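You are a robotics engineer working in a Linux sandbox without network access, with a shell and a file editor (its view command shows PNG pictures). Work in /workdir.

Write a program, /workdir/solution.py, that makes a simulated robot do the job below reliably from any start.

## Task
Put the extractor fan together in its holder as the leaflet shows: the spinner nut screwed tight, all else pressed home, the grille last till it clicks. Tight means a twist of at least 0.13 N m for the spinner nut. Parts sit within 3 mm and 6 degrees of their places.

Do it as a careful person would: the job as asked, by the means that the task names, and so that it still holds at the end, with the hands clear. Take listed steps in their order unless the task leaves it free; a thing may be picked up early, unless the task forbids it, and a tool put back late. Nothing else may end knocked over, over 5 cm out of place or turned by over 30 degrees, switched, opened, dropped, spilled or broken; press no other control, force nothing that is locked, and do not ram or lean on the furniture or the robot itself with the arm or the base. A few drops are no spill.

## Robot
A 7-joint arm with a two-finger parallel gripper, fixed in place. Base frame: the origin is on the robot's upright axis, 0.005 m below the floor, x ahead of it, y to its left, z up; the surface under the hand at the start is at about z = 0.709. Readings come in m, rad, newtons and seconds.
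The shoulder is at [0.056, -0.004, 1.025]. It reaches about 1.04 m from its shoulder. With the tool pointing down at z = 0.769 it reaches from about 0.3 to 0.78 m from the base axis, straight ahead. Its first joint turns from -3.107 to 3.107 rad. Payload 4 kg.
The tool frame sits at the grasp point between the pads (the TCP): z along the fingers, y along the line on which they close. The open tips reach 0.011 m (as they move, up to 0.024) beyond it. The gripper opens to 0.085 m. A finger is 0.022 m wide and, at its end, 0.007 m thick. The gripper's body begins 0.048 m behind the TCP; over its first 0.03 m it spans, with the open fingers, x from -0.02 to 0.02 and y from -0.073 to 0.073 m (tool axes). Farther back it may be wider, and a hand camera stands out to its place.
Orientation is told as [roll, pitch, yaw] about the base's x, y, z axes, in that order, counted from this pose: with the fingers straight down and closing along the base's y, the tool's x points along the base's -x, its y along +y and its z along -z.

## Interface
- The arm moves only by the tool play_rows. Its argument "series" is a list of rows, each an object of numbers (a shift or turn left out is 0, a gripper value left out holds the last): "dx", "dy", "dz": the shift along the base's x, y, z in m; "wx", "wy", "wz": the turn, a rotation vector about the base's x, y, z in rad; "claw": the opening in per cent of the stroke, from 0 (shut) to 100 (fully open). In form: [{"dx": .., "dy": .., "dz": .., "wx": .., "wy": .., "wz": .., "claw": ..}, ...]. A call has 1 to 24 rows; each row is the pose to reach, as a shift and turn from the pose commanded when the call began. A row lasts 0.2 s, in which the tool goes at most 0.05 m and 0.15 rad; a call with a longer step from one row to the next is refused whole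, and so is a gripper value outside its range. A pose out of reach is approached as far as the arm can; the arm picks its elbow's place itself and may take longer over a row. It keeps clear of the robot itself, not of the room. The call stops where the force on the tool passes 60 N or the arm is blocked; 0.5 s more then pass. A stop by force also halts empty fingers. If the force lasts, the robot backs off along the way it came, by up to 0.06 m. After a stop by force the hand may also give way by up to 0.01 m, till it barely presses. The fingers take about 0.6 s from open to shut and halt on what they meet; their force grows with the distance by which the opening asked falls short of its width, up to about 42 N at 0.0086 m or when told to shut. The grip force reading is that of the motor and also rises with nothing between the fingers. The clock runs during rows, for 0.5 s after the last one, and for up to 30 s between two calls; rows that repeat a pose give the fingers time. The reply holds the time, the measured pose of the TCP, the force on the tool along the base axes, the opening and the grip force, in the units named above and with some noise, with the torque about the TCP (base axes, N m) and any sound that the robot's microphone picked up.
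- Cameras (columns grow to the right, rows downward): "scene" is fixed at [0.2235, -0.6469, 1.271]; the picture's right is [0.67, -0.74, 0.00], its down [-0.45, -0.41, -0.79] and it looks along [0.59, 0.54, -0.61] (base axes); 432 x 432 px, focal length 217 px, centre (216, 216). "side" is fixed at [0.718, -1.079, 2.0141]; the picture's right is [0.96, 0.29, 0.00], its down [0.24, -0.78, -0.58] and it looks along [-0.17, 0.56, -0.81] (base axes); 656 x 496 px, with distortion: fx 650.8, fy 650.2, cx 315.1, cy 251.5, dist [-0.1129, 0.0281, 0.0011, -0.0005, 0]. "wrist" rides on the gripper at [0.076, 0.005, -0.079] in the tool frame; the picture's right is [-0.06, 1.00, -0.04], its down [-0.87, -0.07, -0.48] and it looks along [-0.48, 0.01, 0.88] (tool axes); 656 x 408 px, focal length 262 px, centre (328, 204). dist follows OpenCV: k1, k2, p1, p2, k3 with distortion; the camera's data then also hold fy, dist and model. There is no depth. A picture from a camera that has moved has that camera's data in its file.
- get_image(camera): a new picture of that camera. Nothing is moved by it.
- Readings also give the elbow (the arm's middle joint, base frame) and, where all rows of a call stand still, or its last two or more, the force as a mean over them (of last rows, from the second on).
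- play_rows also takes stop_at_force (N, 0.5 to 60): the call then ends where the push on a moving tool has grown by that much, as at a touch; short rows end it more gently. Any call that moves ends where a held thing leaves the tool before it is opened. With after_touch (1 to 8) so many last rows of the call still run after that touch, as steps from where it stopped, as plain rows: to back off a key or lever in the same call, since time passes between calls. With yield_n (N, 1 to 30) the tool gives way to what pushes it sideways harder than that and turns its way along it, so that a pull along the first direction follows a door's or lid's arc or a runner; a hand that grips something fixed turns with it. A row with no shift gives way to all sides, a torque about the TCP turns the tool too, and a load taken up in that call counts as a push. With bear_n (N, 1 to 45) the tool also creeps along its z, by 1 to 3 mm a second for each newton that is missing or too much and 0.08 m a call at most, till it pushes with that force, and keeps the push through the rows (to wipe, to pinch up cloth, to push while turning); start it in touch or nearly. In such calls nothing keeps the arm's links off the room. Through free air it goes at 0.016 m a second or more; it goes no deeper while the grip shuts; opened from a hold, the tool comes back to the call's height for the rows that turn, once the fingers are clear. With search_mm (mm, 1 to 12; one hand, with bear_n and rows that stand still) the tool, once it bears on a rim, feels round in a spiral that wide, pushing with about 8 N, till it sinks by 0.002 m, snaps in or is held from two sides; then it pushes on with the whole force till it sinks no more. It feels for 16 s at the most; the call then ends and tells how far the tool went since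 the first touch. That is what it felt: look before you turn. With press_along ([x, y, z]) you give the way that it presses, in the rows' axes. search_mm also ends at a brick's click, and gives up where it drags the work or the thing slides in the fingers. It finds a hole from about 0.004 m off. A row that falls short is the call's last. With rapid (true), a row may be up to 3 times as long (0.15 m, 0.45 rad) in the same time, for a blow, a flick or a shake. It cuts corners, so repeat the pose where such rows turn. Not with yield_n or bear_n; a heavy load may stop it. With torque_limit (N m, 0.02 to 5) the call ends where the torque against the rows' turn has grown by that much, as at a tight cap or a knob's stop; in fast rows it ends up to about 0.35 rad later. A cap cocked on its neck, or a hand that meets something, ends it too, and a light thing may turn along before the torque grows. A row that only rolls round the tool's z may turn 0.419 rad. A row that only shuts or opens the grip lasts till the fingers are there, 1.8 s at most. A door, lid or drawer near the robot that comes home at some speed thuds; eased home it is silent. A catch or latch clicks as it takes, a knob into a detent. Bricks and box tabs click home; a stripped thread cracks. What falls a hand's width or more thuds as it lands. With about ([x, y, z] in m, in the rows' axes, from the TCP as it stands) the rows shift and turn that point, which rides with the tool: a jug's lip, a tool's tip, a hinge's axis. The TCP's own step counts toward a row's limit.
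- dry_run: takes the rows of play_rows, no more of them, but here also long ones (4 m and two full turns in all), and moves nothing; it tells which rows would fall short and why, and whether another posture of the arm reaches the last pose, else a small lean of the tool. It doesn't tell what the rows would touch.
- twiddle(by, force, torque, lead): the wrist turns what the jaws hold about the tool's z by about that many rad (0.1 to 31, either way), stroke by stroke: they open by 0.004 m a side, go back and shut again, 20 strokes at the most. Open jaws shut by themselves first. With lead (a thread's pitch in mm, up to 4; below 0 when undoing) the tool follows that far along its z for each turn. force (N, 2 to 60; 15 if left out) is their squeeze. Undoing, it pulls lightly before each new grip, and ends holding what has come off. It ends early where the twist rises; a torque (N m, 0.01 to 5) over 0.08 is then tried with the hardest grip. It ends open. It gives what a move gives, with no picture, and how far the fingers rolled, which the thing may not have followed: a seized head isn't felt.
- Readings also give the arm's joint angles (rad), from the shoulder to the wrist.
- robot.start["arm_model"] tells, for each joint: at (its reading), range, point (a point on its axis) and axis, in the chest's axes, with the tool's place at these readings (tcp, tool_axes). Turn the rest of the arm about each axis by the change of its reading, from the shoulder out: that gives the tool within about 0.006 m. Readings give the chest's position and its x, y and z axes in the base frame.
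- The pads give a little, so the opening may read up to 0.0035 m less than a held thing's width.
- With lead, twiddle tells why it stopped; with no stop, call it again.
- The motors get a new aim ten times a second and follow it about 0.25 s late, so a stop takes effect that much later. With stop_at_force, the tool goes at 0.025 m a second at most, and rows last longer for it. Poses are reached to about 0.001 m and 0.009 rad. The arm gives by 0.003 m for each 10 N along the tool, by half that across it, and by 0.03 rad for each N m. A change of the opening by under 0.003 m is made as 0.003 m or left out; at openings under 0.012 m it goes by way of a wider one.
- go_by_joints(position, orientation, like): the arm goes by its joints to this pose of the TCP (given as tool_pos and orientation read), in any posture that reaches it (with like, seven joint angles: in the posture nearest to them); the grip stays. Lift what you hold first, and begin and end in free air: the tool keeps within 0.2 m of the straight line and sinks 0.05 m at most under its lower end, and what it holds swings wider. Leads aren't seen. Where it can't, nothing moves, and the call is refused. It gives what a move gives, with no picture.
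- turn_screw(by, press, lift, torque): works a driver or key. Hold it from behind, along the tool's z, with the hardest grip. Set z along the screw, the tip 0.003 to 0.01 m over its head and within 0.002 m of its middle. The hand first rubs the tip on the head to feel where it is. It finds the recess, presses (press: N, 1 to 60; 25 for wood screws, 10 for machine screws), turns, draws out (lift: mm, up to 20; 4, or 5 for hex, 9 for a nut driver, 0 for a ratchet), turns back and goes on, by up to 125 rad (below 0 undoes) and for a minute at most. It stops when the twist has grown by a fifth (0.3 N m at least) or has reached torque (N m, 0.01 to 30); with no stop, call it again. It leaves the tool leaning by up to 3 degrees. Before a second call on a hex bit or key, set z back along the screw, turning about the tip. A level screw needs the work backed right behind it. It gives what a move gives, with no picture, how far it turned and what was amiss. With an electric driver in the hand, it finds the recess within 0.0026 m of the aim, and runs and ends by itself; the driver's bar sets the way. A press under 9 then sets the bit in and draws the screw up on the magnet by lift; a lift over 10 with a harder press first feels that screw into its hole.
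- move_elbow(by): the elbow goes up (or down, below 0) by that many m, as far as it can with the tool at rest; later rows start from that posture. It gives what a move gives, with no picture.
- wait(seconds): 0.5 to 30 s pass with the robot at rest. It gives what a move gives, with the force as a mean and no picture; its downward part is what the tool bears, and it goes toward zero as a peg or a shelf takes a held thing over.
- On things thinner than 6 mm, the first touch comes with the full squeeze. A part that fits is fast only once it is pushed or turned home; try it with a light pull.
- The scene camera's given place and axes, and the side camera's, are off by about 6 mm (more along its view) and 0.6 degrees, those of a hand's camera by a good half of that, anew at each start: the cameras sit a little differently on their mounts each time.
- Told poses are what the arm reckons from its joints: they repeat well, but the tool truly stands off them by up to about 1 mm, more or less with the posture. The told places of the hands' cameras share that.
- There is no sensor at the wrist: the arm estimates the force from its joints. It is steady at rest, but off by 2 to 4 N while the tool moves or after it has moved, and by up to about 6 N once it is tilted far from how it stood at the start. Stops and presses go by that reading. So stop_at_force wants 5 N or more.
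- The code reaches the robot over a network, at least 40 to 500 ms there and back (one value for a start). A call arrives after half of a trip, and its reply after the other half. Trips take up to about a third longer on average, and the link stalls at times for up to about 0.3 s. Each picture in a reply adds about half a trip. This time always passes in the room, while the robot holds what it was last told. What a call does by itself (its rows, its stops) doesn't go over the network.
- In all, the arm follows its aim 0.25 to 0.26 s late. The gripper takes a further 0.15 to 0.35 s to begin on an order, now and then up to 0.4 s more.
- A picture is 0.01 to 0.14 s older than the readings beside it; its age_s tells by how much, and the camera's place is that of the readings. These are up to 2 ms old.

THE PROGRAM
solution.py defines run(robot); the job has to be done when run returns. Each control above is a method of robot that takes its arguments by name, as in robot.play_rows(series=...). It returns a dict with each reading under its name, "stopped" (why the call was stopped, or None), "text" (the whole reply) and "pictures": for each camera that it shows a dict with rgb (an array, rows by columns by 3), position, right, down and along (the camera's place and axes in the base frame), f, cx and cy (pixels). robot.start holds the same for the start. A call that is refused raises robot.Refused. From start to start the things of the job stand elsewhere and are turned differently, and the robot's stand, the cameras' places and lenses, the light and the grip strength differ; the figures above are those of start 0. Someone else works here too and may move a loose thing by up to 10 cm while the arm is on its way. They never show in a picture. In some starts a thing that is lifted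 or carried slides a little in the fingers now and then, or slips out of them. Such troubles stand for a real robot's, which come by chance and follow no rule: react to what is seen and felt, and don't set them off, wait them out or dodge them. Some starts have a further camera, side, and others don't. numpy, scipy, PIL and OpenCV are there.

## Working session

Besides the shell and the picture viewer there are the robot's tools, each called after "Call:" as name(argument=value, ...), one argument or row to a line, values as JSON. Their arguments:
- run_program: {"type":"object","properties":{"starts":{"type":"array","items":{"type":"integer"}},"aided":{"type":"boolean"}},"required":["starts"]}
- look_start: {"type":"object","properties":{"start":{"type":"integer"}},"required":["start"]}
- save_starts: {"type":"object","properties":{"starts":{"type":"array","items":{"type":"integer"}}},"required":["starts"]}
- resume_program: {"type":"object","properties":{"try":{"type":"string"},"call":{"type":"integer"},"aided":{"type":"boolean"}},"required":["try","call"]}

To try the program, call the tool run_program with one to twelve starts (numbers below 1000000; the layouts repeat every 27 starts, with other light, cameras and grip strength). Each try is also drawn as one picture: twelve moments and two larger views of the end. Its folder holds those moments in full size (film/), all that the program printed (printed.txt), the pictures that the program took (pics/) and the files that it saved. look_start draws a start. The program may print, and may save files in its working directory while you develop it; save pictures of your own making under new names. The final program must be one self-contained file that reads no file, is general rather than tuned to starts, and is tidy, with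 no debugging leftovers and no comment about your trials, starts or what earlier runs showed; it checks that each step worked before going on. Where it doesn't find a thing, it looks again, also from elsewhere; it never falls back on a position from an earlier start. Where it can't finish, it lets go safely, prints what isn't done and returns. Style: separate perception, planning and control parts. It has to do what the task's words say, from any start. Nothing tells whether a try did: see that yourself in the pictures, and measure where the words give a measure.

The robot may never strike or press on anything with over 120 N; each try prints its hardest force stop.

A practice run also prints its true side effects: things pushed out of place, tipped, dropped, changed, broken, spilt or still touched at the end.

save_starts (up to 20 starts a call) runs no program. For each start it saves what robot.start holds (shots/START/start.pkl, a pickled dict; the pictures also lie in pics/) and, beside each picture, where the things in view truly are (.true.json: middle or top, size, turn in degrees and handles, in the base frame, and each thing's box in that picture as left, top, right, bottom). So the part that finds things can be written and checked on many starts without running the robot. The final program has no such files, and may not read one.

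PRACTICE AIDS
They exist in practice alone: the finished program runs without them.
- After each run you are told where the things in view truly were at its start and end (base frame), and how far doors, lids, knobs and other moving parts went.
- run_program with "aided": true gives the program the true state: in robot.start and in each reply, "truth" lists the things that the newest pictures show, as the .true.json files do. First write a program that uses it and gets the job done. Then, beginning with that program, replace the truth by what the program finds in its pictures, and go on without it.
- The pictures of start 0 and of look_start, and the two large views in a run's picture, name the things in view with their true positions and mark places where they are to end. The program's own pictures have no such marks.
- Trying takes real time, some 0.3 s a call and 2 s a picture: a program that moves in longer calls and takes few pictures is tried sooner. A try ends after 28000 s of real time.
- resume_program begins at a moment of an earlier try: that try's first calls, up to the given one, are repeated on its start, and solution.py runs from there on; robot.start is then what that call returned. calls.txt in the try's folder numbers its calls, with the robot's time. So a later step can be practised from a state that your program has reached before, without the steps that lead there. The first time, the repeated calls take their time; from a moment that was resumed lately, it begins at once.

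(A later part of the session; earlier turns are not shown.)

Call:
run_program(
  starts=[112,128],
  aided=true,
)

```text
start 112: the program ran to its end; ended at 18 s after 10 calls; force stops 0; side effects: none; picture: runs/014_start112/film.png
truly, at the start (base frame, m): capacitor middle [0.481, -0.319, 0.678], turned -152.0 degrees; humidity sensor middle [0.477, 0.217, 0.678], turned -18.0 degrees; fan motor middle [0.479, -0.55, 0.689], turned -129.0 degrees; impeller middle [0.467, -0.4, 0.68], turned 157.0 degrees; spinner nut middle [0.553, -0.426, 0.676], turned -119.0 degrees; timer module middle [0.461, -0.091, 0.675], turned -1.0 degrees; terminal block middle [0.358, -0.472, 0.675], turned -163.0 degrees; front grille middle [0.594, 0.094, 0.69], turned -172.0 degrees
truly, at the end (base frame, m): capacitor middle [0.481, -0.319, 0.678], turned -152.0 degrees; humidity sensor middle [0.477, 0.217, 0.678], turned -18.0 degrees; fan motor middle [0.479, -0.55, 0.689], turned -129.0 degrees; impeller middle [0.467, -0.4, 0.68], turned 157.0 degrees; spinner nut middle [0.553, -0.426, 0.676], turned -119.0 degrees; timer module middle [0.461, -0.091, 0.675], turned -1.0 degrees; terminal block middle [0.358, -0.472, 0.675], turned -163.0 degrees; front grille middle [0.594, 0.094, 0.69], turned -172.0 degrees; fan housing middle [0.618, -0.192, 0.705], turned -97.0 degrees; leaflet middle [0.902, -0.119, 0.799], turned -106.0 degrees
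   .1 go_b  t6 [537.8, -147.9, 963.6] [-0.0, 0.4, 2.84] F [-1.0, -0.0, -1.0] g85.3 
   .2 pic
   .3 go_b  t8 [496.4, -243.3, 963.4] [-0.0, 0.4, 2.64] F [-2.0, 1.0, -1.0] g85.3 
   .4 pic
   .5 go_b  t11 [553.5, -83.1, 963.8] [0.0, 0.4, 2.97] F [-1.0, 0.0, -1.0] g85.3 
   .6 pic
   .7 go_b  t14 [530.1, 224.5, 942.3] [0.0, 0.4, -2.62] F [0.0, -0.0, -1.0] g85.3 
   .8 pic
   .9 go_b  t17 [524.5, 27.2, 947.0] [0.0, 0.3, -2.88] F [-1.0, 0.0, -1.0] g85.3 
   .10 pic
Stopped, as there is no way to look at it. Not fitted: motor, impeller, spinner nut, timer module, terminal block, capacitor, humidity sensor, grille
END calls 10 cpu 1

start 128: the program ran to its end; ended at 729 s after 275 calls; force stops 0; side effects: none; picture: runs/014_start128/film.png
truly, at the start (base frame, m): capacitor middle [0.385, -0.527, 0.751], turned 62.0 degrees; humidity sensor middle [0.489, 0.132, 0.751], turned -15.0 degrees; fan motor middle [0.337, -0.263, 0.757], turned -57.0 degrees; impeller middle [0.387, 0.061, 0.752], turned 3.0 degrees; spinner nut middle [0.46, -0.293, 0.749], turned -60.0 degrees; timer module middle [0.404, 0.22, 0.747], turned 68.0 degrees; terminal block middle [0.38, -0.335, 0.747], turned -6.0 degrees; front grille middle [0.606, 0.056, 0.762], turned -32.0 degrees; fan housing middle [0.518, -0.143, 0.777], turned -95.0 degrees; leaflet middle [0.795, -0.255, 0.876], turned -93.0 degrees
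truly, at the end (base frame, m): capacitor middle [0.385, -0.527, 0.751], turned 62.0 degrees; humidity sensor middle [0.489, 0.132, 0.751], turned -15.0 degrees; fan motor middle [0.517, -0.143, 0.78], turned 136.0 degrees; impeller middle [0.517, -0.143, 0.796], turned -51.0 degrees; spinner nut middle [0.517, -0.143, 0.818], turned -142.0 degrees; timer module middle [0.492, 0.24, 0.751], turned 178.0 degrees; terminal block middle [0.38, -0.335, 0.747], turned -6.0 degrees; front grille middle [0.606, 0.056, 0.762], turned -32.0 degrees; fan housing middle [0.517, -0.143, 0.777], turned -95.0 degrees
-2.0] g85.1 
   .254 play {'d': [0.0, 0.0, 10.6]} t675 [524.9, 247.6, 876.3] [0.0, -0.4, 3.14] F [-1.0, -3.0, -1.0] g85.1 
   .255 play {'d': [0.0, 0.0, 0.0]} t675 [524.9, 247.5, 876.7] [0.0, -0.4, 3.14] F [-1.0, -2.0, 0.0] g85.1 
   .256 go_b  t683 [502.1, 305.0, 894.4] [-0.0, 0.4, 1.31] F [4.0, -2.0, -2.0] g85.1 
   .257 pic ([0.492, 0.24, 0.751], 178.0, 0)
   .258 go_b  t696 [451.8, 253.9, 861.3] [-0.0, -0.4, -0.26] F [2.0, -0.0, -2.0] g85.1 
   .259 pic ([0.492, 0.24, 0.751], 178.0, 0)
 MARK [(0.0, [0.012]), (0.0, []), (1.0, [0.284, 0.278]), (-1.0, [])]
 MOVED timer module s0.07
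timer module: it moved while being looked at; trying again
   .260 play {'d': [0.0, 0.0, 0.0]} t697 [451.9, 253.8, 861.3] [-0.0, -0.4, -0.26] F [2.0, -0.0, -2.0] g85.1 
   .261 play {'d': [0.0, 0.0, 15.3]} t698 [451.9, 253.8, 876.8] [0.0, -0.4, -0.26] F [-1.0, 1.0, -1.0] g85.1 
   .262 play {'d': [0.0, 0.0, 0.0]} t699 [451.7, 253.9, 876.8] [0.0, -0.4, -0.26] F [-1.0, 1.0, -1.0] g85.1 
   .263 go_b  t702 [486.8, 200.2, 898.8] [-0.0, 0.3, -1.83] F [2.0, 0.0, -2.0] g85.1 
   .264 pic ([0.492, 0.24, 0.751], 178.0, 0)
   .265 go_b  t709 [524.4, 245.8, 865.7] [0.0, -0.4, 3.14] F [0.0, -2.0, -1.0] g85.1 
   .266 pic ([0.492, 0.24, 0.751], 178.0, 0)
 MARK [(0.0, []), (0.0, [0.007]), (1.0, [0.272, 0.243]), (-1.0, [])]
 MOVED timer module s0.07
timer module: it moved while being looked at; trying again
   .267 play {'d': [0.0, 0.0, 0.0]} t710 [524.3, 245.9, 865.8] [0.0, -0.4, 3.14] F [-0.0, -2.0, -1.0] g85.1 
   .268 play {'d': [0.0, 0.0, 10.9]} t711 [523.7, 245.5, 877.4] [0.0, -0.4, 3.14] F [1.0, -1.0, 1.0] g85.1 
   .269 play {'d': [0.0, 0.0, 0.0]} t712 [523.8, 245.5, 877.1] [0.0, -0.4, 3.14] F [1.0, -1.0, 1.0] g85.1 
   .270 go_b  t719 [502.0, 303.1, 894.1] [0.0, 0.4, 1.31] F [3.0, -1.0, -3.0] g85.1 
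   .271 pic ([0.492, 0.24, 0.751], 178.0, 0)
   .272 go_b  t726 [524.6, 246.8, 865.8] [0.0, -0.4, -3.14] F [2.0, -1.0, 0.0] g85.1 
   .273 pic ([0.492, 0.24, 0.751], 178.0, 0)
 MARK [(0.0, []), (0.0, [0.008]), (1.0, [0.287, 0.237]), (-1.0, [])]
 MOVED timer module s0.07
timer module: it moved while being looked at; trying again
   .274 play {'d': [0.0, 0.0, 0.0]} t728 [524.7, 246.8, 865.9] [0.0, -0.4, -3.14] F [1.0, -1.0, -0.0] g85.1 
   .275 play {'d': [0.0, 0.0, 10.8]} t729 [525.1, 247.4, 876.4] [0.0, -0.4, -3.14] F [1.0, -2.0, -1.0] g85.1 
Stopped, as the timer module could not be fitted. Not fitted: timer module, terminal block, capacitor, humidity sensor, grille
END calls 275 cpu 43
```

```bash
cd /workdir && ls && ls src dev && wc -l src/*.py
```

```text
dev
pics
runs
shots
solution.py
src
start0
tmp
dev:
ba.py
base0.py
build.sh
collect.py
data.py
exp1.py
exp2.py
exp3.py
last.sh
load.py
measure.py
mklayouts.py
mont.py
showshots.py
t_cramp.py
t_house.py
t_parts.py
t_plan.py
t_tint.py
trace.py
truth.py

src:
a_head.py
b_models.py
c1_view.py
c2_housing.py
c3_parts.py
d_planning.py
e_control.py
f_job.py
  206 src/a_head.py
  222 src/b_models.py
  191 src/c1_view.py
  101 src/c2_housing.py
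  218 src/c3_parts.py
  239 src/d_planning.py
  104 src/e_control.py
  295 src/f_job.py
 1576 total
```

```bash
cd /workdir && cat src/a_head.py src/b_models.py
```

```text
"""Assemble the extractor fan in its holder, in the order of the leaflet.

Sections: geometry, models, perception, planning, control, and the job itself.
Poses are 4 x 4 matrices in the base frame; lengths are metres unless marked as mm.
"""
import itertools
import re
from copy import copy
from dataclasses import dataclass, field
from functools import cached_property, lru_cache

import cv2
import numpy as np
from scipy.optimize import least_squares
from scipy.spatial.transform import Rotation


class Setback(Exception):
    """A step did not work out; the job looks afresh and tries again."""


# ======================================================================================
# Geometry
# ======================================================================================

MM = 0.001
X, Y, Z = np.eye(3)
TOOL_DOWN = np.diag([-1.0, 1.0, -1.0, 1.0])


def frame(axes=None, origin=(0, 0, 0)):
    pose = np.eye(4)
    if axes is not None:
        pose[:3, :3] = axes
    pose[:3, 3] = origin
    return pose


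def shift(vector):
    return frame(origin=vector)


def turn(rotvec):
    return frame(cv2.Rodrigues(np.asarray(rotvec, float))[0])


def rotvec_of(pose):
    return Rotation.from_matrix(pose[:3, :3]).as_rotvec()


def inverse(pose):
    return np.linalg.inv(pose)


def apply(pose, points):
    return np.asarray(points) @ pose[:3, :3].T + pose[:3, 3]


def norm(vectors):
    return np.linalg.norm(vectors, axis=-1)


def unit(vectors):
    return vectors / np.maximum(norm(vectors), 1e-12)[..., None]


def wrap(angle, period=2 * np.pi):
    return (angle + period / 2) % period - period / 2


def heading(vector):
    return float(np.arctan2(vector[1], vector[0]))


def angle_between(a, b):
    return float(np.arccos(np.clip(a @ b, -1, 1)))


def turned(pose, rotvec, pivot=None):
    """The pose turned about a base-frame axis through the pivot (its own origin by default)."""
    pivot = pose[:3, 3] if pivot is None else pivot
    return shift(pivot) @ turn(rotvec) @ shift(-pivot) @ pose


def apart(a, b):
    """Distance and angle between two poses."""
    return float(norm(a[:3, 3] - b[:3, 3])), float(norm(rotvec_of(a @ inverse(b))))


class Block:
    """A box, given by its half sizes and its pose."""

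    def __init__(self, half, pose):
        self.half, self.pose, self.round = np.asarray(half, float), pose, False

    def distance(self, points):
        excess = np.abs((points - self.pose[:3, 3]) @ self.pose[:3, :3]) - self.half
        return norm(np.maximum(excess, 0)) + np.minimum(excess.max(-1), 0)

    def rings(self):
        corners = np.array([[1, 1, 1], [-1, 1, 1], [-1, -1, 1], [1, -1, 1]]) * self.half
        return apply(self.pose, corners * [1, 1, -1]), apply(self.pose, corners)


class Drum:
    """An upright cylinder or blunt cone."""

    def __init__(self, radii, levels, at):
        self.radii, self.levels, self.at, self.round = radii, levels, np.asarray(at, float), True

    def distance(self, points):
        z = points[..., 2]
        out = norm(points[..., :2] - self.at) - np.interp(z, self.levels, self.radii)
        over = np.maximum(self.levels[0] - z, z - self.levels[1])
        return np.hypot(np.maximum(out, 0), np.maximum(over, 0)) + np.minimum(np.maximum(out, over), 0)

    def rings(self):
        angles = np.linspace(0, 2 * np.pi, 40, endpoint=False)
        circle = np.c_[np.cos(angles), np.sin(angles), 0 * angles]
        return [circle * r + [*self.at, z] for r, z in zip(self.radii, self.levels)]


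class Shape:
    """Solids less holes. The bulk is further shapes that take up room, but show no edges to go by."""

    def __init__(self, solids, holes=(), bulk=()):
        self.solids, self.holes, self.bulk = list(solids), list(holes), list(bulk)

    def distance(self, points):
        """Signed distance of the points from the surface."""
        distance = np.min([piece.distance(points) for piece in self.solids], axis=0)
        for hole in self.holes:
            distance = np.maximum(distance, -hole.distance(points))
        return np.min([distance] + [shape.distance(points) for shape in self.bulk], axis=0)

    @cached_property
    def corners(self):
        rings = [ring for piece in self.solids for ring in piece.rings()]
        return np.vstack(rings + [shape.corners for shape in self.bulk])

    @cached_property
    def radius(self):
        return float(norm(self.corners).max())

    @cached_property
    def edges(self):
        """Samples along the edges: points, directions, both faces' normals, and if creased."""
        samples = []

        def add(start, end, first, second, creased):
            length = norm(end - start)
            count = max(1, round(length / max(2.5 * MM, length / 20)))
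            for share in (np.arange(count) + 0.5) / count:
                samples.append((start + share * (end - start), unit(end - start), first, second, creased))

        for piece in self.solids + self.holes:
            low, high = piece.rings()
            solid = piece in self.solids
            sides = unit(np.cross(np.roll(low, -1, 0) - low, high - low)) * (1 if solid else -1)
            up = unit(high.mean(0) - low.mean(0))
            for i, side in enumerate(sides):
                j = (i + 1) % len(sides)
                add(high[i], high[j], side, up, True)
                add(low[i], low[j], side, -up, True)
                if solid:
                    add(low[i], high[i], side, sides[i - 1], not piece.round)
        return [np.array(column) for column in zip(*samples)]

    @cached_property
    def skin(self):
        """Samples on the faces: points, normals, and the number of the solid that they lie on."""
        samples = []
        for number, piece in enumerate(self.solids):
            low, high = piece.rings()
            up = unit(high.mean(0) - low.mean(0))
            for i in range(0, len(low), 4 if piece.round else 1):
                side = unit(np.cross(low[i] - low[i - 1], high[i] - low[i]))
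                for across, share in itertools.product([0.5] if piece.round else [0.2, 0.5, 0.8], (0.3, 0.72)):
                    foot, top = (ring[i] + across * (ring[i - 1] - ring[i]) for ring in (low, high))
                    samples += [(foot + share * (top - foot), side, number),
                                (low.mean(0) + share * (foot - low.mean(0)), -up, number),
                                (high.mean(0) + share * (top - high.mean(0)), up, number)]
        points, normals, numbers = (np.array(column) for column in zip(*samples))
        outer = self.distance(points + 0.5 * MM * normals) > 0.3 * MM
        return points[outer], normals[outer], numbers[outer]

    def hides(self, points, eye, depth):
        """Whether the shape blocks the first stretch of the way from each point to the eye."""
        steps = np.geomspace(1.2 * MM, depth, 18)
        probes = points[:, None] + unit(eye - points)[:, None] * steps[:, None]
        return (self.distance(probes) < -0.2 * MM).any(1)

    def visible_edges(self, eye):
        points, along, first, second, creased = self.edges
        one, other = ((eye - points) * first).sum(1) > 0, ((eye - points) * second).sum(1) > 0
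        seen = np.flatnonzero((one != other) | (one & creased))
        seen = seen[~self.hides(points[seen], eye, self.radius)]
        return points[seen], along[seen]

    def visible_skin(self, eye):
        points, normals, numbers = self.skin
        seen = np.flatnonzero((unit(eye - points) * normals).sum(1) > 0.3)
        seen = seen[~self.hides(points[seen], eye, self.radius)]
        return points[seen], numbers[seen]


# ======================================================================================
# Models: the kit, the hand and the arm
# ======================================================================================

@dataclass(frozen=True)
class Part:
    """A part in mm of the kit's drawing. Its origin is the middle of its foot, z up as fitted."""
    name: str
    colours: tuple          # of its solids, the one that it is found by first
    body: tuple             # length, width and height of its main body
    height: float
    seat: tuple             # where its origin ends, from the middle of the housing's plate
    entry: float            # how far it sinks from the mouth of its seat
    symmetry: int           # in how many turns about z it fits; 0 for any
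    hold_width: float       # what the fingers close on for fitting it ...
    hold_above: float       # ... and the height on it that their tips stay above


MOTOR = Part("motor", ("orange", "metal"), (40, 40, 36), 70, (0, 0, -60), 19, 0, 6, 36)
IMPELLER = Part("impeller", ("grey",), (30, 30, 25), 25, (0, 0, -23), 33, 0, 30, 11)
NUT = Part("spinner nut", ("red",), (25.5, 25.5, 18), 18, (0, 0, 2), 8.5, 0, 25.5, 1)
TIMER = Part("timer module", ("blue",), (54, 16, 22), 22, (66.3, 0, 0), 7, 2, 16, 7.5)
TERMINAL = Part("terminal block", ("orange",), (40, 16, 19.5), 20, (-66.3, 0, 0), 7, 2, 16, 7.5)
CAPACITOR = Part("capacitor", ("black",), (34, 16, 22), 22, (0, 66.3, 0), 7, 2, 16, 7.5)
SENSOR = Part("humidity sensor", ("green", "white"), (16, 16, 22), 22, (0, -66.3, 0), 7, 0, 16, 7.5)
GRILLE = Part("grille", ("white",), (176, 176, 28), 44, (0, 0, 0), 8, 4, 40, 28)
LEAFLET_ORDER = (MOTOR, IMPELLER, NUT, TIMER, TERMINAL, CAPACITOR, SENSOR, GRILLE)
PLUG_INS = (TIMER, TERMINAL, CAPACITOR, SENSOR)
PLATE_HEIGHT = 65.2         # of the housing's plate over the table
HOLDER_HALF = 98
DUCT_RADIUS = 46.3


@dataclass(frozen=True)
class Kit:
    """The kit's shapes at a scale: metres per mm of the drawing, across and upwards."""
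    wide: float = MM
    tall: float = MM

    def metres(self, points):
        return np.asarray(points, float) * (self.wide, self.wide, self.tall)

    def block(self, half_x, half_y, low, high, at=(0, 0)):
        return Block(self.metres((half_x, half_y, (high - low) / 2)),
                     shift(self.metres((*at, (low + high) / 2))))

    def drum(self, radius, low, high, at=(0, 0), top_radius=None):
        radii = (radius * self.wide, (top_radius or radius) * self.wide)
        return Drum(radii, (low * self.tall, high * self.tall), np.multiply(at, self.wide))

    def seat(self, part):
        """The part's pose in the housing when it is home."""
        crosswise = part in (TIMER, TERMINAL)
        return shift(self.metres(part.seat)) @ turn(Z * np.pi / 2 * crosswise)

    def middle(self, part):
        return self.metres((0, 0, part.body[2] / 2))

    def span(self, part):
        """How far the part reaches from the middle of its body."""
        return float(norm(self.shape(part).corners - self.middle(part)).max())

    def resting(self, part, attitude, place):
        """The part's pose with that attitude, its middle over the place and its lowest point on it."""
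        attitude = frame(attitude[:3, :3])
        lowest = apply(attitude, self.shape(part).corners)[:, 2].min()
        return shift(place - [*apply(attitude, self.middle(part))[:2], lowest]) @ attitude

    def socket(self, part, grow):
        half = np.array(part.body[:2]) / 2 + grow
        if part is SENSOR:
            return self.drum(half[0], 0, part.entry, part.seat[:2])
        return self.block(*(half if part is CAPACITOR else half[::-1]), 0, part.entry, part.seat[:2])

    @cached_property
    def housing(self):
        """The housing in its holder; its edges are those of the sockets and the motor's cup."""
        solids = [self.socket(part, 3.4) for part in PLUG_INS] + [self.drum(23.4, -60, -41)]
        holes = [self.socket(part, 0.5) for part in PLUG_INS] + [self.drum(20.4, -60, -41)]
        rim = Shape([self.block(85.3, 85.3, 0, 7.7)], [self.block(82.5, 82.5, -9, 20)])
        holder = Shape([self.block(HOLDER_HALF, HOLDER_HALF, -PLATE_HEIGHT, 0)],
                       [self.drum(DUCT_RADIUS, -2 * PLATE_HEIGHT, PLATE_HEIGHT)])
        return Shape(solids, holes, bulk=[rim, holder])

    @lru_cache(maxsize=None)
    def shape(self, part):
        length, width, height = part.body
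        if part is MOTOR:
            return Shape([self.drum(20, 11, 25), self.drum(20, 0, 11), self.drum(20, 25, 36), self.drum(3, 36, 70)])
        if part is IMPELLER:
            slope = self.metres((0, 7.9, 4.5))
            blade = shift(self.metres((29, 0, 6))) @ turn(X * np.arctan2(slope[2], slope[1]))
            blades = [Block((14 * self.wide, norm(slope), 0.7 * MM), turn(Z * k * np.pi / 3) @ blade)
                      for k in range(6)]
            return Shape([self.drum(15, 0, 24.5)] + blades, [self.drum(3.4, 0, 24.5)])
        if part is NUT:
            return Shape([self.drum(12.6, 0, 12), self.drum(12.4, 12, 18, top_radius=7)], [self.drum(3.2, 0, 12)])
        if part is SENSOR:
            return Shape([self.drum(8, 0, 21.3), self.drum(5, 21.3, 22)])
        if part is GRILLE:
            return Shape([self.block(88, 88, 0, 28)], bulk=[Shape([self.drum(20, 28, 44)])])
        return Shape([self.block(length / 2, width / 2, 0, height)])


FULL_GAP = 0.0852
PAD_HALF_WIDTH = 0.011


def tool_axes(yaw, pitch=0.0):
    """The tool pointing down, then pitched about its closing axis; the camera is opposite the yaw."""
    return turn(Z * yaw) @ turn(Y * pitch) @ TOOL_DOWN


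def tip_reach(gap):
    """How far the fingertips stand beyond the TCP: they swing on links."""
    return float(np.sqrt(0.0575 ** 2 - (gap / 2 - 0.0057) ** 2)) - 0.033


def hand_blocks(gap):
    """Boxes round fingers, body, cameras and wrist in the tool frame; the pads come first."""
    tip, side = tip_reach(gap), gap / 2

    def link(start, end, half_width, half_thickness):
        start, end = np.array([0, *start]), np.array([0, *end])
        along = unit(end - start)
        return Block((half_width, half_thickness, norm(end - start) / 2 + half_thickness),
                     frame(np.c_[X, np.cross(along, X), along], (start + end) / 2))

    pivot, knuckle = (side + 0.0075, tip - 0.0445), (side + 0.0255, tip - 0.051)
    swing = np.arctan2(pivot[1] + 0.0775, pivot[0] - 0.0132) - 0.99
    crank = (0.0306 + 0.0317 * np.cos(swing), -0.0835 + 0.0317 * np.sin(swing))
    finger = [link((side + 0.0037, tip - 0.0037), (side + 0.0037, tip - 0.034), PAD_HALF_WIDTH, 0.0037),
              link((side + 0.008, tip - 0.018), (side + 0.013, tip - 0.042), 0.008, 0.005),
              link(pivot, knuckle, 0.0135, 0.0065), link((0.0132, -0.0775), pivot, 0.0195, 0.0065),
              link(knuckle, crank, 0.0135, 0.0065)]
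    blocks = [Block(piece.half, half_turn @ piece.pose)
              for piece in finger for half_turn in (np.eye(4), turn(Z * np.pi))]
    body = [((0.030, 0.040, 0.014), (0, 0, -0.079)), ((0.038, 0.038, 0.028), (0, 0, -0.120)),
            ((0.018, 0.019, 0.018), (0.086, 0, -0.092)), ((0.030, 0.046, 0.016), (0.050, 0, -0.160)),
            ((0.011, 0.020, 0.019), (-0.047, 0, -0.121)), ((0.044, 0.044, 0.105), (0, 0, -0.250))]
    return blocks + [Block(half, shift(centre)) for half, centre in body]


@lru_cache(maxsize=None)
def hand_points(gap_mm):
    """Points on the hand's surface, and the room to leave round each of them."""
    points, room = [], []
    for index, block in enumerate(hand_blocks(gap_mm * MM)):
        spacing, margin = (0.006, 0.001) if index < 4 else (0.012, 0.003) if index < 10 else (0.02, 0.006)
        axes = [np.linspace(-1, 1, int(np.ceil(2 * half / spacing)) + 1) for half in block.half]
        grid = np.array(list(itertools.product(*axes)))
        grid = grid[np.abs(grid).max(1) == 1]
        points.append(apply(block.pose, grid * block.half))
        room.append(np.full(len(grid), margin))
    return np.vstack(points), np.concatenate(room)


class Kinematics:
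    """The arm with its elbow straight up: tells which tool poses it takes comfortably."""

    def __init__(self, start):
        model = start["arm_model"]
        joints = np.array(model["point"]) + start["chest position"]
        self.shoulder = np.array([*joints[0, :2], joints[1, 2]])
        self.upper, self.fore = norm(joints[3] - self.shoulder), norm(joints[5] - joints[3])
        self.hand = norm(np.add(model["tcp"], start["chest position"]) - joints[5])
        self.limits = np.array(model["range"])[:, 1]
        self.chain = list(zip(joints, np.array(model["axis"]), model["at"]))
        self.first_tool = frame(np.transpose(model["tool_axes"]), np.add(model["tcp"], start["chest position"]))

    def tool_at(self, angles):
        tool = self.first_tool
        for (point, axis, first), angle in zip(self.chain[::-1], angles[::-1]):
            tool = turned(tool, axis * (angle - first), point)
        return tool

    def azimuth(self, point):
        return heading(point[:2] - self.shoulder[:2])

    def wrist(self, tool):
        return tool[:3, 3] - self.hand * tool[:3, 2] - self.shoulder

    def slack(self, tool):
        """How much farther the arm could stretch."""
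        return self.upper + self.fore - 0.006 - norm(self.wrist(tool))

    def posture(self, tool):
        """Joint angles for the pose, or None if it is out of reach or near a joint's limit."""
        wrist = self.wrist(tool)
        span = norm(wrist)
        if self.slack(tool) < 0 or span < 0.28 or norm(wrist[:2]) < 0.2:
            return None
        bend = np.arccos((span ** 2 - self.upper ** 2 - self.fore ** 2) / (2 * self.upper * self.fore))
        lean = np.arccos(wrist[2] / span) - np.arcsin(self.fore * np.sin(bend) / span)
        rest = inverse(turn(Z * heading(wrist)) @ turn(Y * (lean + bend))) @ tool
        roll = np.arctan2(rest[1, 2], rest[0, 2])
        pitch = np.arccos(np.clip(rest[2, 2], -1, 1))
        spin = np.arctan2(rest[2, 1], -rest[2, 0]) + np.pi
        if abs(roll) > 1.9:
            roll, pitch, spin = wrap(roll + np.pi), -pitch, spin + np.pi
        angles = np.array([heading(wrist), lean, 0, bend, -roll, pitch, wrap(-spin)])
        return angles if abs(pitch) > 0.2 and (np.abs(angles) < self.limits - (0, 0, 0, 0, 0.2, 0.06, 0.35)).all() else None

    def raised(self, angles, rise):
        """Joint angles near the given ones with the TCP higher by the rise."""
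        goal = self.tool_at(angles)[:3, 3] + rise * Z
        for _ in range(3):
            here = self.tool_at(angles)[:3, 3]
            slopes = np.array([self.tool_at(angles + step)[:3, 3] - here for step in 1e-4 * np.eye(7)]) / 1e-4
            angles = angles + slopes @ np.linalg.solve(slopes.T @ slopes + 1e-3 * np.eye(3), goal - here)
        return angles

    def route(self, start, goal, depth=3):
        """Postures to go by, so that the tool neither dips nor swings wide between them."""
        path = np.array([self.tool_at(angles)[:3, 3] for angles in np.linspace(start, goal, 9)])
        stray = path - np.linspace(path[0], path[-1], 9)
        if depth == 0 or (path[:, 2].min() > path[[0, -1], 2].min() - 0.015 and norm(stray).max() < 0.13):
            return [goal]
        middle = self.raised((start + goal) / 2, max(0.0, -stray[4, 2]))
        return self.route(start, middle, depth - 1) + self.route(middle, goal, depth - 1)
```

```bash
cd /workdir && cat src/c1_view.py src/c2_housing.py
```

```text
# ======================================================================================
# Perception: pictures of the hand's camera
# ======================================================================================

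HUES = {"blue": (221, 22, 0.38), "orange": (28, 17, 0.42), "red": (0, 18, 0.38)}    # middle, spread, least saturation


@dataclass(frozen=True, eq=False)
class Tuning:
    """What is learnt about camera and light: the error of its told pose, and two colours."""
    mount: np.ndarray = field(default_factory=lambda: np.eye(4))
    white: np.ndarray = field(default_factory=lambda: np.full(3, 180.0))
    table: np.ndarray = field(default_factory=lambda: np.zeros(3))


def chroma_of(colours):
    logs = np.log(colours + 6)
    return logs - logs.mean(-1, keepdims=True)


def grown(mask, pixels):
    """The mask widened by so many pixels, or narrowed if they are negative."""
    disc = cv2.getStructuringElement(cv2.MORPH_ELLIPSE, (2 * abs(pixels) + 1,) * 2)
    return (cv2.dilate if pixels > 0 else cv2.erode)(mask.astype(np.uint8), disc) > 0


def sample(image, pixels, smoothly=cv2.INTER_LINEAR):
    """The image's values at a list or a table of pixel positions."""
    if len(pixels) == 0:
        return np.zeros((0, *image.shape[2:]))
    table = np.asarray(pixels, np.float32).reshape(len(pixels), -1, 2)
    values = cv2.remap(np.asarray(image, np.float32), table[..., 0], table[..., 1], smoothly)
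    return values.reshape(np.shape(pixels)[:-1] + image.shape[2:])


def blobs_of(mask, least_area):
    """The convex outlines of a mask's patches."""
    outlines = cv2.findContours(mask.astype(np.uint8), cv2.RETR_EXTERNAL, cv2.CHAIN_APPROX_SIMPLE)[0]
    return [hull for hull in map(cv2.convexHull, outlines) if cv2.contourArea(hull) >= least_area]


def camera_of(picture):
    return frame(np.transpose([picture["right"], picture["down"], picture["along"]]), picture["position"])


class View:
    """One picture, with the pose of the tool and the fingers' gap at that moment."""

    def __init__(self, picture, tool, gap, tuning):
        self.picture, self.tool, self.gap, self.tuning = picture, tool, gap, tuning
        self.rgb = np.asarray(picture["rgb"], np.float32)
        self.camera = camera_of(picture) @ tuning.mount
        self.to_camera, self.eye = inverse(self.camera), self.camera[:3, 3]
        self.focal, self.centre = picture["f"], np.array([picture["cx"], picture["cy"]]) - 0.5

    def retuned(self, tuning):
        return View(self.picture, self.tool, self.gap, tuning)

    def flatten(self, local):
        """Pixel positions of points in the camera's frame."""
        return self.centre + self.focal * local[..., :2] / np.maximum(local[..., 2:], 0.005)

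    def pixels(self, points):
        return self.flatten(apply(self.to_camera, points))

    def values(self, image, points):
        return sample(image, self.pixels(points))

    def on_level(self, pixels, level):
        """Where the rays through pixels meet a horizontal plane."""
        rays = (pixels - self.centre) / self.focal @ self.camera[:3, :2].T + self.camera[:3, 2]
        return self.eye + rays * (level - self.eye[2]) / np.minimum(rays[..., 2:], -0.01)

    def mask_of(self, clouds):
        """The pixels that the convex hulls of some clouds of points cover."""
        mask = np.zeros(self.rgb.shape[:2], np.uint8)
        for cloud in clouds:
            cv2.fillConvexPoly(mask, cv2.convexHull(np.round(8 * self.pixels(cloud)).astype(np.int32)), 1, shift=3)
        return mask > 0

    def silhouette(self, pieces, pose):
        return self.mask_of(apply(pose, np.vstack(piece.rings())) for piece in pieces)

    @cached_property
    def clear(self):
        """The pixels that the hand does not cover."""
        hand = grown(self.silhouette(hand_blocks(self.gap)[:11], self.tool), 4)
        return np.pad(~hand[3:-3, 3:-3], 3)

    def behind(self, clouds):
        """The same view, but blind where some clouds of points cover it."""
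        view = copy(self)
        view.clear = self.clear & ~grown(self.mask_of(clouds), 2)
        return view

    def shows(self, pixels):
        return sample(self.clear, pixels) > 0.5

    @cached_property
    def smooth(self):
        return cv2.GaussianBlur(self.rgb, (0, 0), 0.7)

    @cached_property
    def chroma(self):
        return chroma_of(self.smooth)

    @cached_property
    def hsv(self):
        """Hue in degrees, saturation, and brightness as a share of white."""
        return cv2.split(cv2.cvtColor(np.float32(self.smooth / self.tuning.white), cv2.COLOR_RGB2HSV))

    @cached_property
    def tints(self):
        """For each colour's name, the pixels that have it."""
        hue, saturation, light = self.hsv
        white, table = chroma_of(self.tuning.white), chroma_of(self.tuning.table)
        chroma = cv2.GaussianBlur(self.chroma, (0, 0), 0.8)
        greenness, table_greenness = (chroma - white)[..., 1], (table - white)[1]
        neutral = (greenness < 0.4 * table_greenness) & (saturation < 0.36)
        cool = (chroma - white) @ (Z - X) > 0.03
        tints = {name: (np.abs(wrap(hue - middle, 360)) < spread) & (saturation > least) & (light > 0.1)
                 for name, (middle, spread, least) in HUES.items()}
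        tints.update(metal=~tints["orange"], white=(saturation < 0.14) & (light > 0.6) & (greenness < 0.5 * table_greenness), grey=neutral & cool & (light < 0.9),
                     black=(neutral & (light < 0.8)) | (light < 0.33 * max(self.tuning.table / self.tuning.white)),
                     green=(greenness > table_greenness + 0.07) & (np.abs(hue - 130) < 35),
                     table=(norm(chroma - table) < 0.11) & ~neutral & (light > 0.15))
        return tints

    @cached_property
    def edginess(self):
        """From 0 to 1, how clearly the colour changes along each of eight directions."""
        right, down = (cv2.Sobel(self.smooth, -1, *order, scale=1 / 8) for order in ((1, 0), (0, 1)))
        slopes = np.array([norm(cv2.addWeighted(right, np.cos(a), down, np.sin(a), 0)) for a in np.arange(8) * np.pi / 8])
        slopes = np.maximum(slopes - np.roll(slopes, 4, 0), 0)
        return slopes / (slopes + 6)

    def edge_offsets(self, pixels, normals, reach):
        """How far along its normal each pixel has a colour edge nearby, and how strong that is."""
        steps = np.arange(-reach - 1, reach + 1.01, 0.5)
        across = pixels[:, None] + normals[:, None] * steps[:, None]
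        tangents = normals[:, None, ::-1] * [1, -1]
        profiles = np.mean([sample(self.rgb, across + k * tangents, cv2.INTER_CUBIC) for k in (-1, 0, 1)], 0)
        slopes = norm(profiles[:, 2:] - profiles[:, :-2])
        before, here, after, steps = slopes[:, :-2], slopes[:, 1:-1], slopes[:, 2:], steps[2:-2]
        peaks = here * (here > before) * (here >= after)
        best = np.arange(len(pixels)), (peaks * np.exp(-(steps / reach) ** 2)).argmax(1)
        fraction = (after - before)[best] / np.maximum((2 * here - before - after)[best], 1e-3)
        return steps[best[1]] + 0.25 * np.clip(fraction, -1, 1), peaks[best]

    def outline(self, shape, to_camera):
        """The shape's edge points in sight, with their pixels and their normals in the picture."""
        points, along = shape.visible_edges(inverse(to_camera)[:3, 3])
        pixels = self.flatten(apply(to_camera, points))
        normals = unit(self.flatten(apply(to_camera, points + 0.1 * MM * along)) - pixels)[:, ::-1] * [1, -1]
        seen = self.shows(pixels)
        return points[seen], pixels[seen], normals[seen]


def fit_edges(views, shape, to_camera, spread, reaches=(3, 2, 1.5, 1.5)):
    """Fit the parameters of to_camera(parameters, view), zero at first, to the edges in the views.

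    The spread tells how far each may stray. Returns them, and the share of the edges that show.
    """
    spread = np.asarray(spread, float)
    parameters = np.zeros(len(spread))
    for reach in reaches:
        rows = [np.zeros((0, len(spread) + 2))]
        for view in views:
            points, pixels, normals = view.outline(shape, to_camera(parameters, view))
            if len(points):
                nudged = (view.flatten(apply(to_camera(parameters + step, view), points))
                          for step in 1e-3 * np.diag(spread))
                slopes = [1e3 * ((moved - pixels) * normals).sum(1) for moved in nudged]
                rows.append(np.transpose([*view.edge_offsets(pixels, normals, reach), *slopes]))
        rows = np.vstack(rows)
        if len(rows) < 10:
            return parameters, 0.0
        offsets, strengths, slopes = rows[:, 0], np.minimum(rows[:, 1] / 20, 1), rows[:, 2:]
        step = np.zeros(len(spread))
        for softness in np.linspace(reach, reach / 4, 8):
            weighted = slopes.T * strengths / (1 + ((offsets - slopes @ step) / softness) ** 2)
            step = np.linalg.solve(weighted @ slopes + np.eye(len(spread)), weighted @ offsets - parameters / spread)
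        parameters = parameters + step * spread
    return parameters, float(np.mean(strengths * (np.abs(offsets - slopes @ step) < 0.9)))


def nudge(parameters):
    """A small motion from three shifts and a rotation vector."""
    return shift(parameters[:3]) @ turn(parameters[3:6])


# ======================================================================================
# Perception: the housing and the table
# ======================================================================================

MOUNT_SPREAD = np.array([4 * MM, 4 * MM, 6 * MM, 0.008, 0.008, 0.008])


def spot_housing(view, level):
    """The pixels of the blue and the orange socket, if the view shows the housing near that level."""
    kit = Kit()
    warmth = np.uint8(np.clip(128 + 60 * (view.chroma[..., 0] - view.chroma[..., 2]), 0, 255))
    warmer = (np.float32(warmth) - cv2.medianBlur(warmth, 41)) / 60 * view.clear
    plate = kit.metres([(x, y, 0) for x in (-62, -50, 50, 62) for y in (-62, -50, 50, 62)])
    duct = kit.drum(34, -20, 0).rings()[0]
    sockets, walls = [], []
    for part, contrast in ((TIMER, -warmer), (TERMINAL, warmer)):
        blobs = [blob for least in (0.15, 0.3, 0.5) for blob in blobs_of(contrast > least, 50)]
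        boxes = [cv2.minAreaRect(np.float32(view.on_level(blob[:, 0], level)[:, :2])) for blob in blobs]
        sockets.append([(np.array([*middle, level]), max(sides) / (part.body[0] + 8) / MM)
                        for middle, sides, _ in boxes if 0.25 < min(sides) / max(sides) < 0.8])
        corners = kit.socket(part, 2).rings()[0]
        walls.append((np.linspace(corners, np.roll(corners, 1, 0), 8).reshape(-1, 3), grown(contrast > 0.15, 1)))
    best, best_score = None, 0.5
    for (blue, blue_scale), (orange, orange_scale) in itertools.product(*sockets):
        scale = norm(blue - orange) / (2 * TIMER.seat[0] * MM)
        if 0.55 < scale < 1.8 and max(abs(blue_scale / scale - 1), abs(orange_scale / scale - 1)) < 0.2:
            pose = shift((blue + orange) / 2) @ turn(Z * heading(blue - orange)) @ frame(scale * np.eye(3))
            plate_light, duct_light = (view.values(view.hsv[2], apply(pose, points)) for points in (plate, duct))
            score = np.mean(plate_light > 1.7 * np.percentile(duct_light, 30))
            score *= np.prod([view.values(tinted, apply(pose, wall)).mean() for wall, tinted in walls])
            if score > best_score:
                best, best_score = view.pixels([blue, orange]), score
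    return best


def triangulate_housing(views, level):
    """A first pose and width of the housing, and the camera's error, from views that show it."""
    spots = [(view, pixels) for view in views if (pixels := spot_housing(view, level)) is not None]
    if len(spots) < 2:
        return None
    sockets = np.array([TIMER.seat, TERMINAL.seat]) + 4 * Z

    def misfit(guess):
        points = apply(shift(guess[:3]) @ turn(Z * guess[3]), sockets * guess[4] * MM)
        errors = [view.flatten(apply(inverse(view.camera @ nudge(guess[5:])), points)) - pixels for view, pixels in spots]
        return np.r_[np.ravel(errors), (guess[4] - 1) / 0.2, guess[5:] / MOUNT_SPREAD]

    blue, orange = (spots[0][0].on_level(pixel, level) for pixel in spots[0][1])
    guess = np.r_[(blue + orange) / 2, heading(blue - orange), 1, np.zeros(6)]
    guess = least_squares(misfit, guess, loss="soft_l1", x_scale=0.01).x
    return shift(guess[:3]) @ turn(Z * guess[3]), guess[4] * MM, nudge(guess[5:])


def calibrate(views, housing, kit, level_spread, tall_spread):
    """Fit the housing's pose, the kit's scale and the camera's error to close views all round."""
    def to_camera(guess, view):
        stretch = frame(np.diag(1 + guess[[4, 4, 5]]))
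        return inverse(view.camera @ nudge(guess[6:])) @ housing @ shift(guess[:3]) @ turn(Z * guess[3]) @ stretch

    spread = [5 * MM, 5 * MM, level_spread, 0.05, 0.03, tall_spread, *MOUNT_SPREAD]
    guess, support = fit_edges(views, kit.housing, to_camera, spread, (3, 3, 2, 2, 1.5, 1.5))
    if support < 0.4:
        raise Setback("the housing does not match its drawing")
    kit = Kit(kit.wide * (1 + guess[4]), kit.tall * (1 + guess[5]))
    return housing @ shift(guess[:3]) @ turn(Z * guess[3]), kit, nudge(guess[6:])


def learn_colours(views, housing, kit):
    """The views' tuning, with the white of the housing's plate and the colour of the table round it."""
    plate = [(x, y, 0) for x in (-62, -50, 50, 62) for y in (-62, -50, 50, 62)]
    table = [(x, y, -PLATE_HEIGHT) for x in range(-300, 301, 15) for y in range(-150, 91, 15) if abs(x) > 130]
    colours = []
    for points in (plate, table):
        spots = [view.pixels(apply(housing, kit.metres(points))) for view in views]
        colours.append(np.vstack([sample(view.smooth, pixels)[view.shows(pixels)] for view, pixels in zip(views, spots)]))
    chromas = chroma_of(colours[1])
    alike = max((norm(chromas - chroma) < 0.05 for chroma in chromas[::10]), key=np.sum)
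    return Tuning(views[0].tuning.mount, np.median(colours[0], 0), np.median(colours[1][alike], 0))


class Table:
    """A map of the table top, as a grid of cells in the housing's axes."""
    CELL = 0.004
    CORNER = np.array([-0.9, -0.5])

    def __init__(self, housing, level, views):
        self.level = level
        self.frame = frame(housing[:3, :3], [*housing[:2, 3], level])
        xs, ys = np.meshgrid(*(np.arange(end, -end, self.CELL) for end in self.CORNER))
        self.cells = apply(self.frame, np.dstack([xs, ys, 0 * xs]))
        seen = [grown(grown(view.values(view.tints["table"] & view.clear, self.cells) > 0.5, -2), 2) for view in views]
        _, patches, stats, _ = cv2.connectedComponentsWithStats(np.uint8(np.any(seen, 0)))
        self.bare = patches == 1 + stats[1:, cv2.CC_STAT_AREA].argmax()
        self.empty = self.bare & (np.sum(seen, 0) > 0.7 * np.sum([view.values(view.clear, self.cells) for view in views], 0))
        outline = cv2.convexHull(cv2.findNonZero(np.uint8(self.bare)))
        self.top = cv2.fillConvexPoly(np.zeros(xs.shape, np.uint8), outline, 1) > 0

    def values(self, grid, points):
        return sample(grid, (apply(inverse(self.frame), points)[..., :2] - self.CORNER) / self.CELL)
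```

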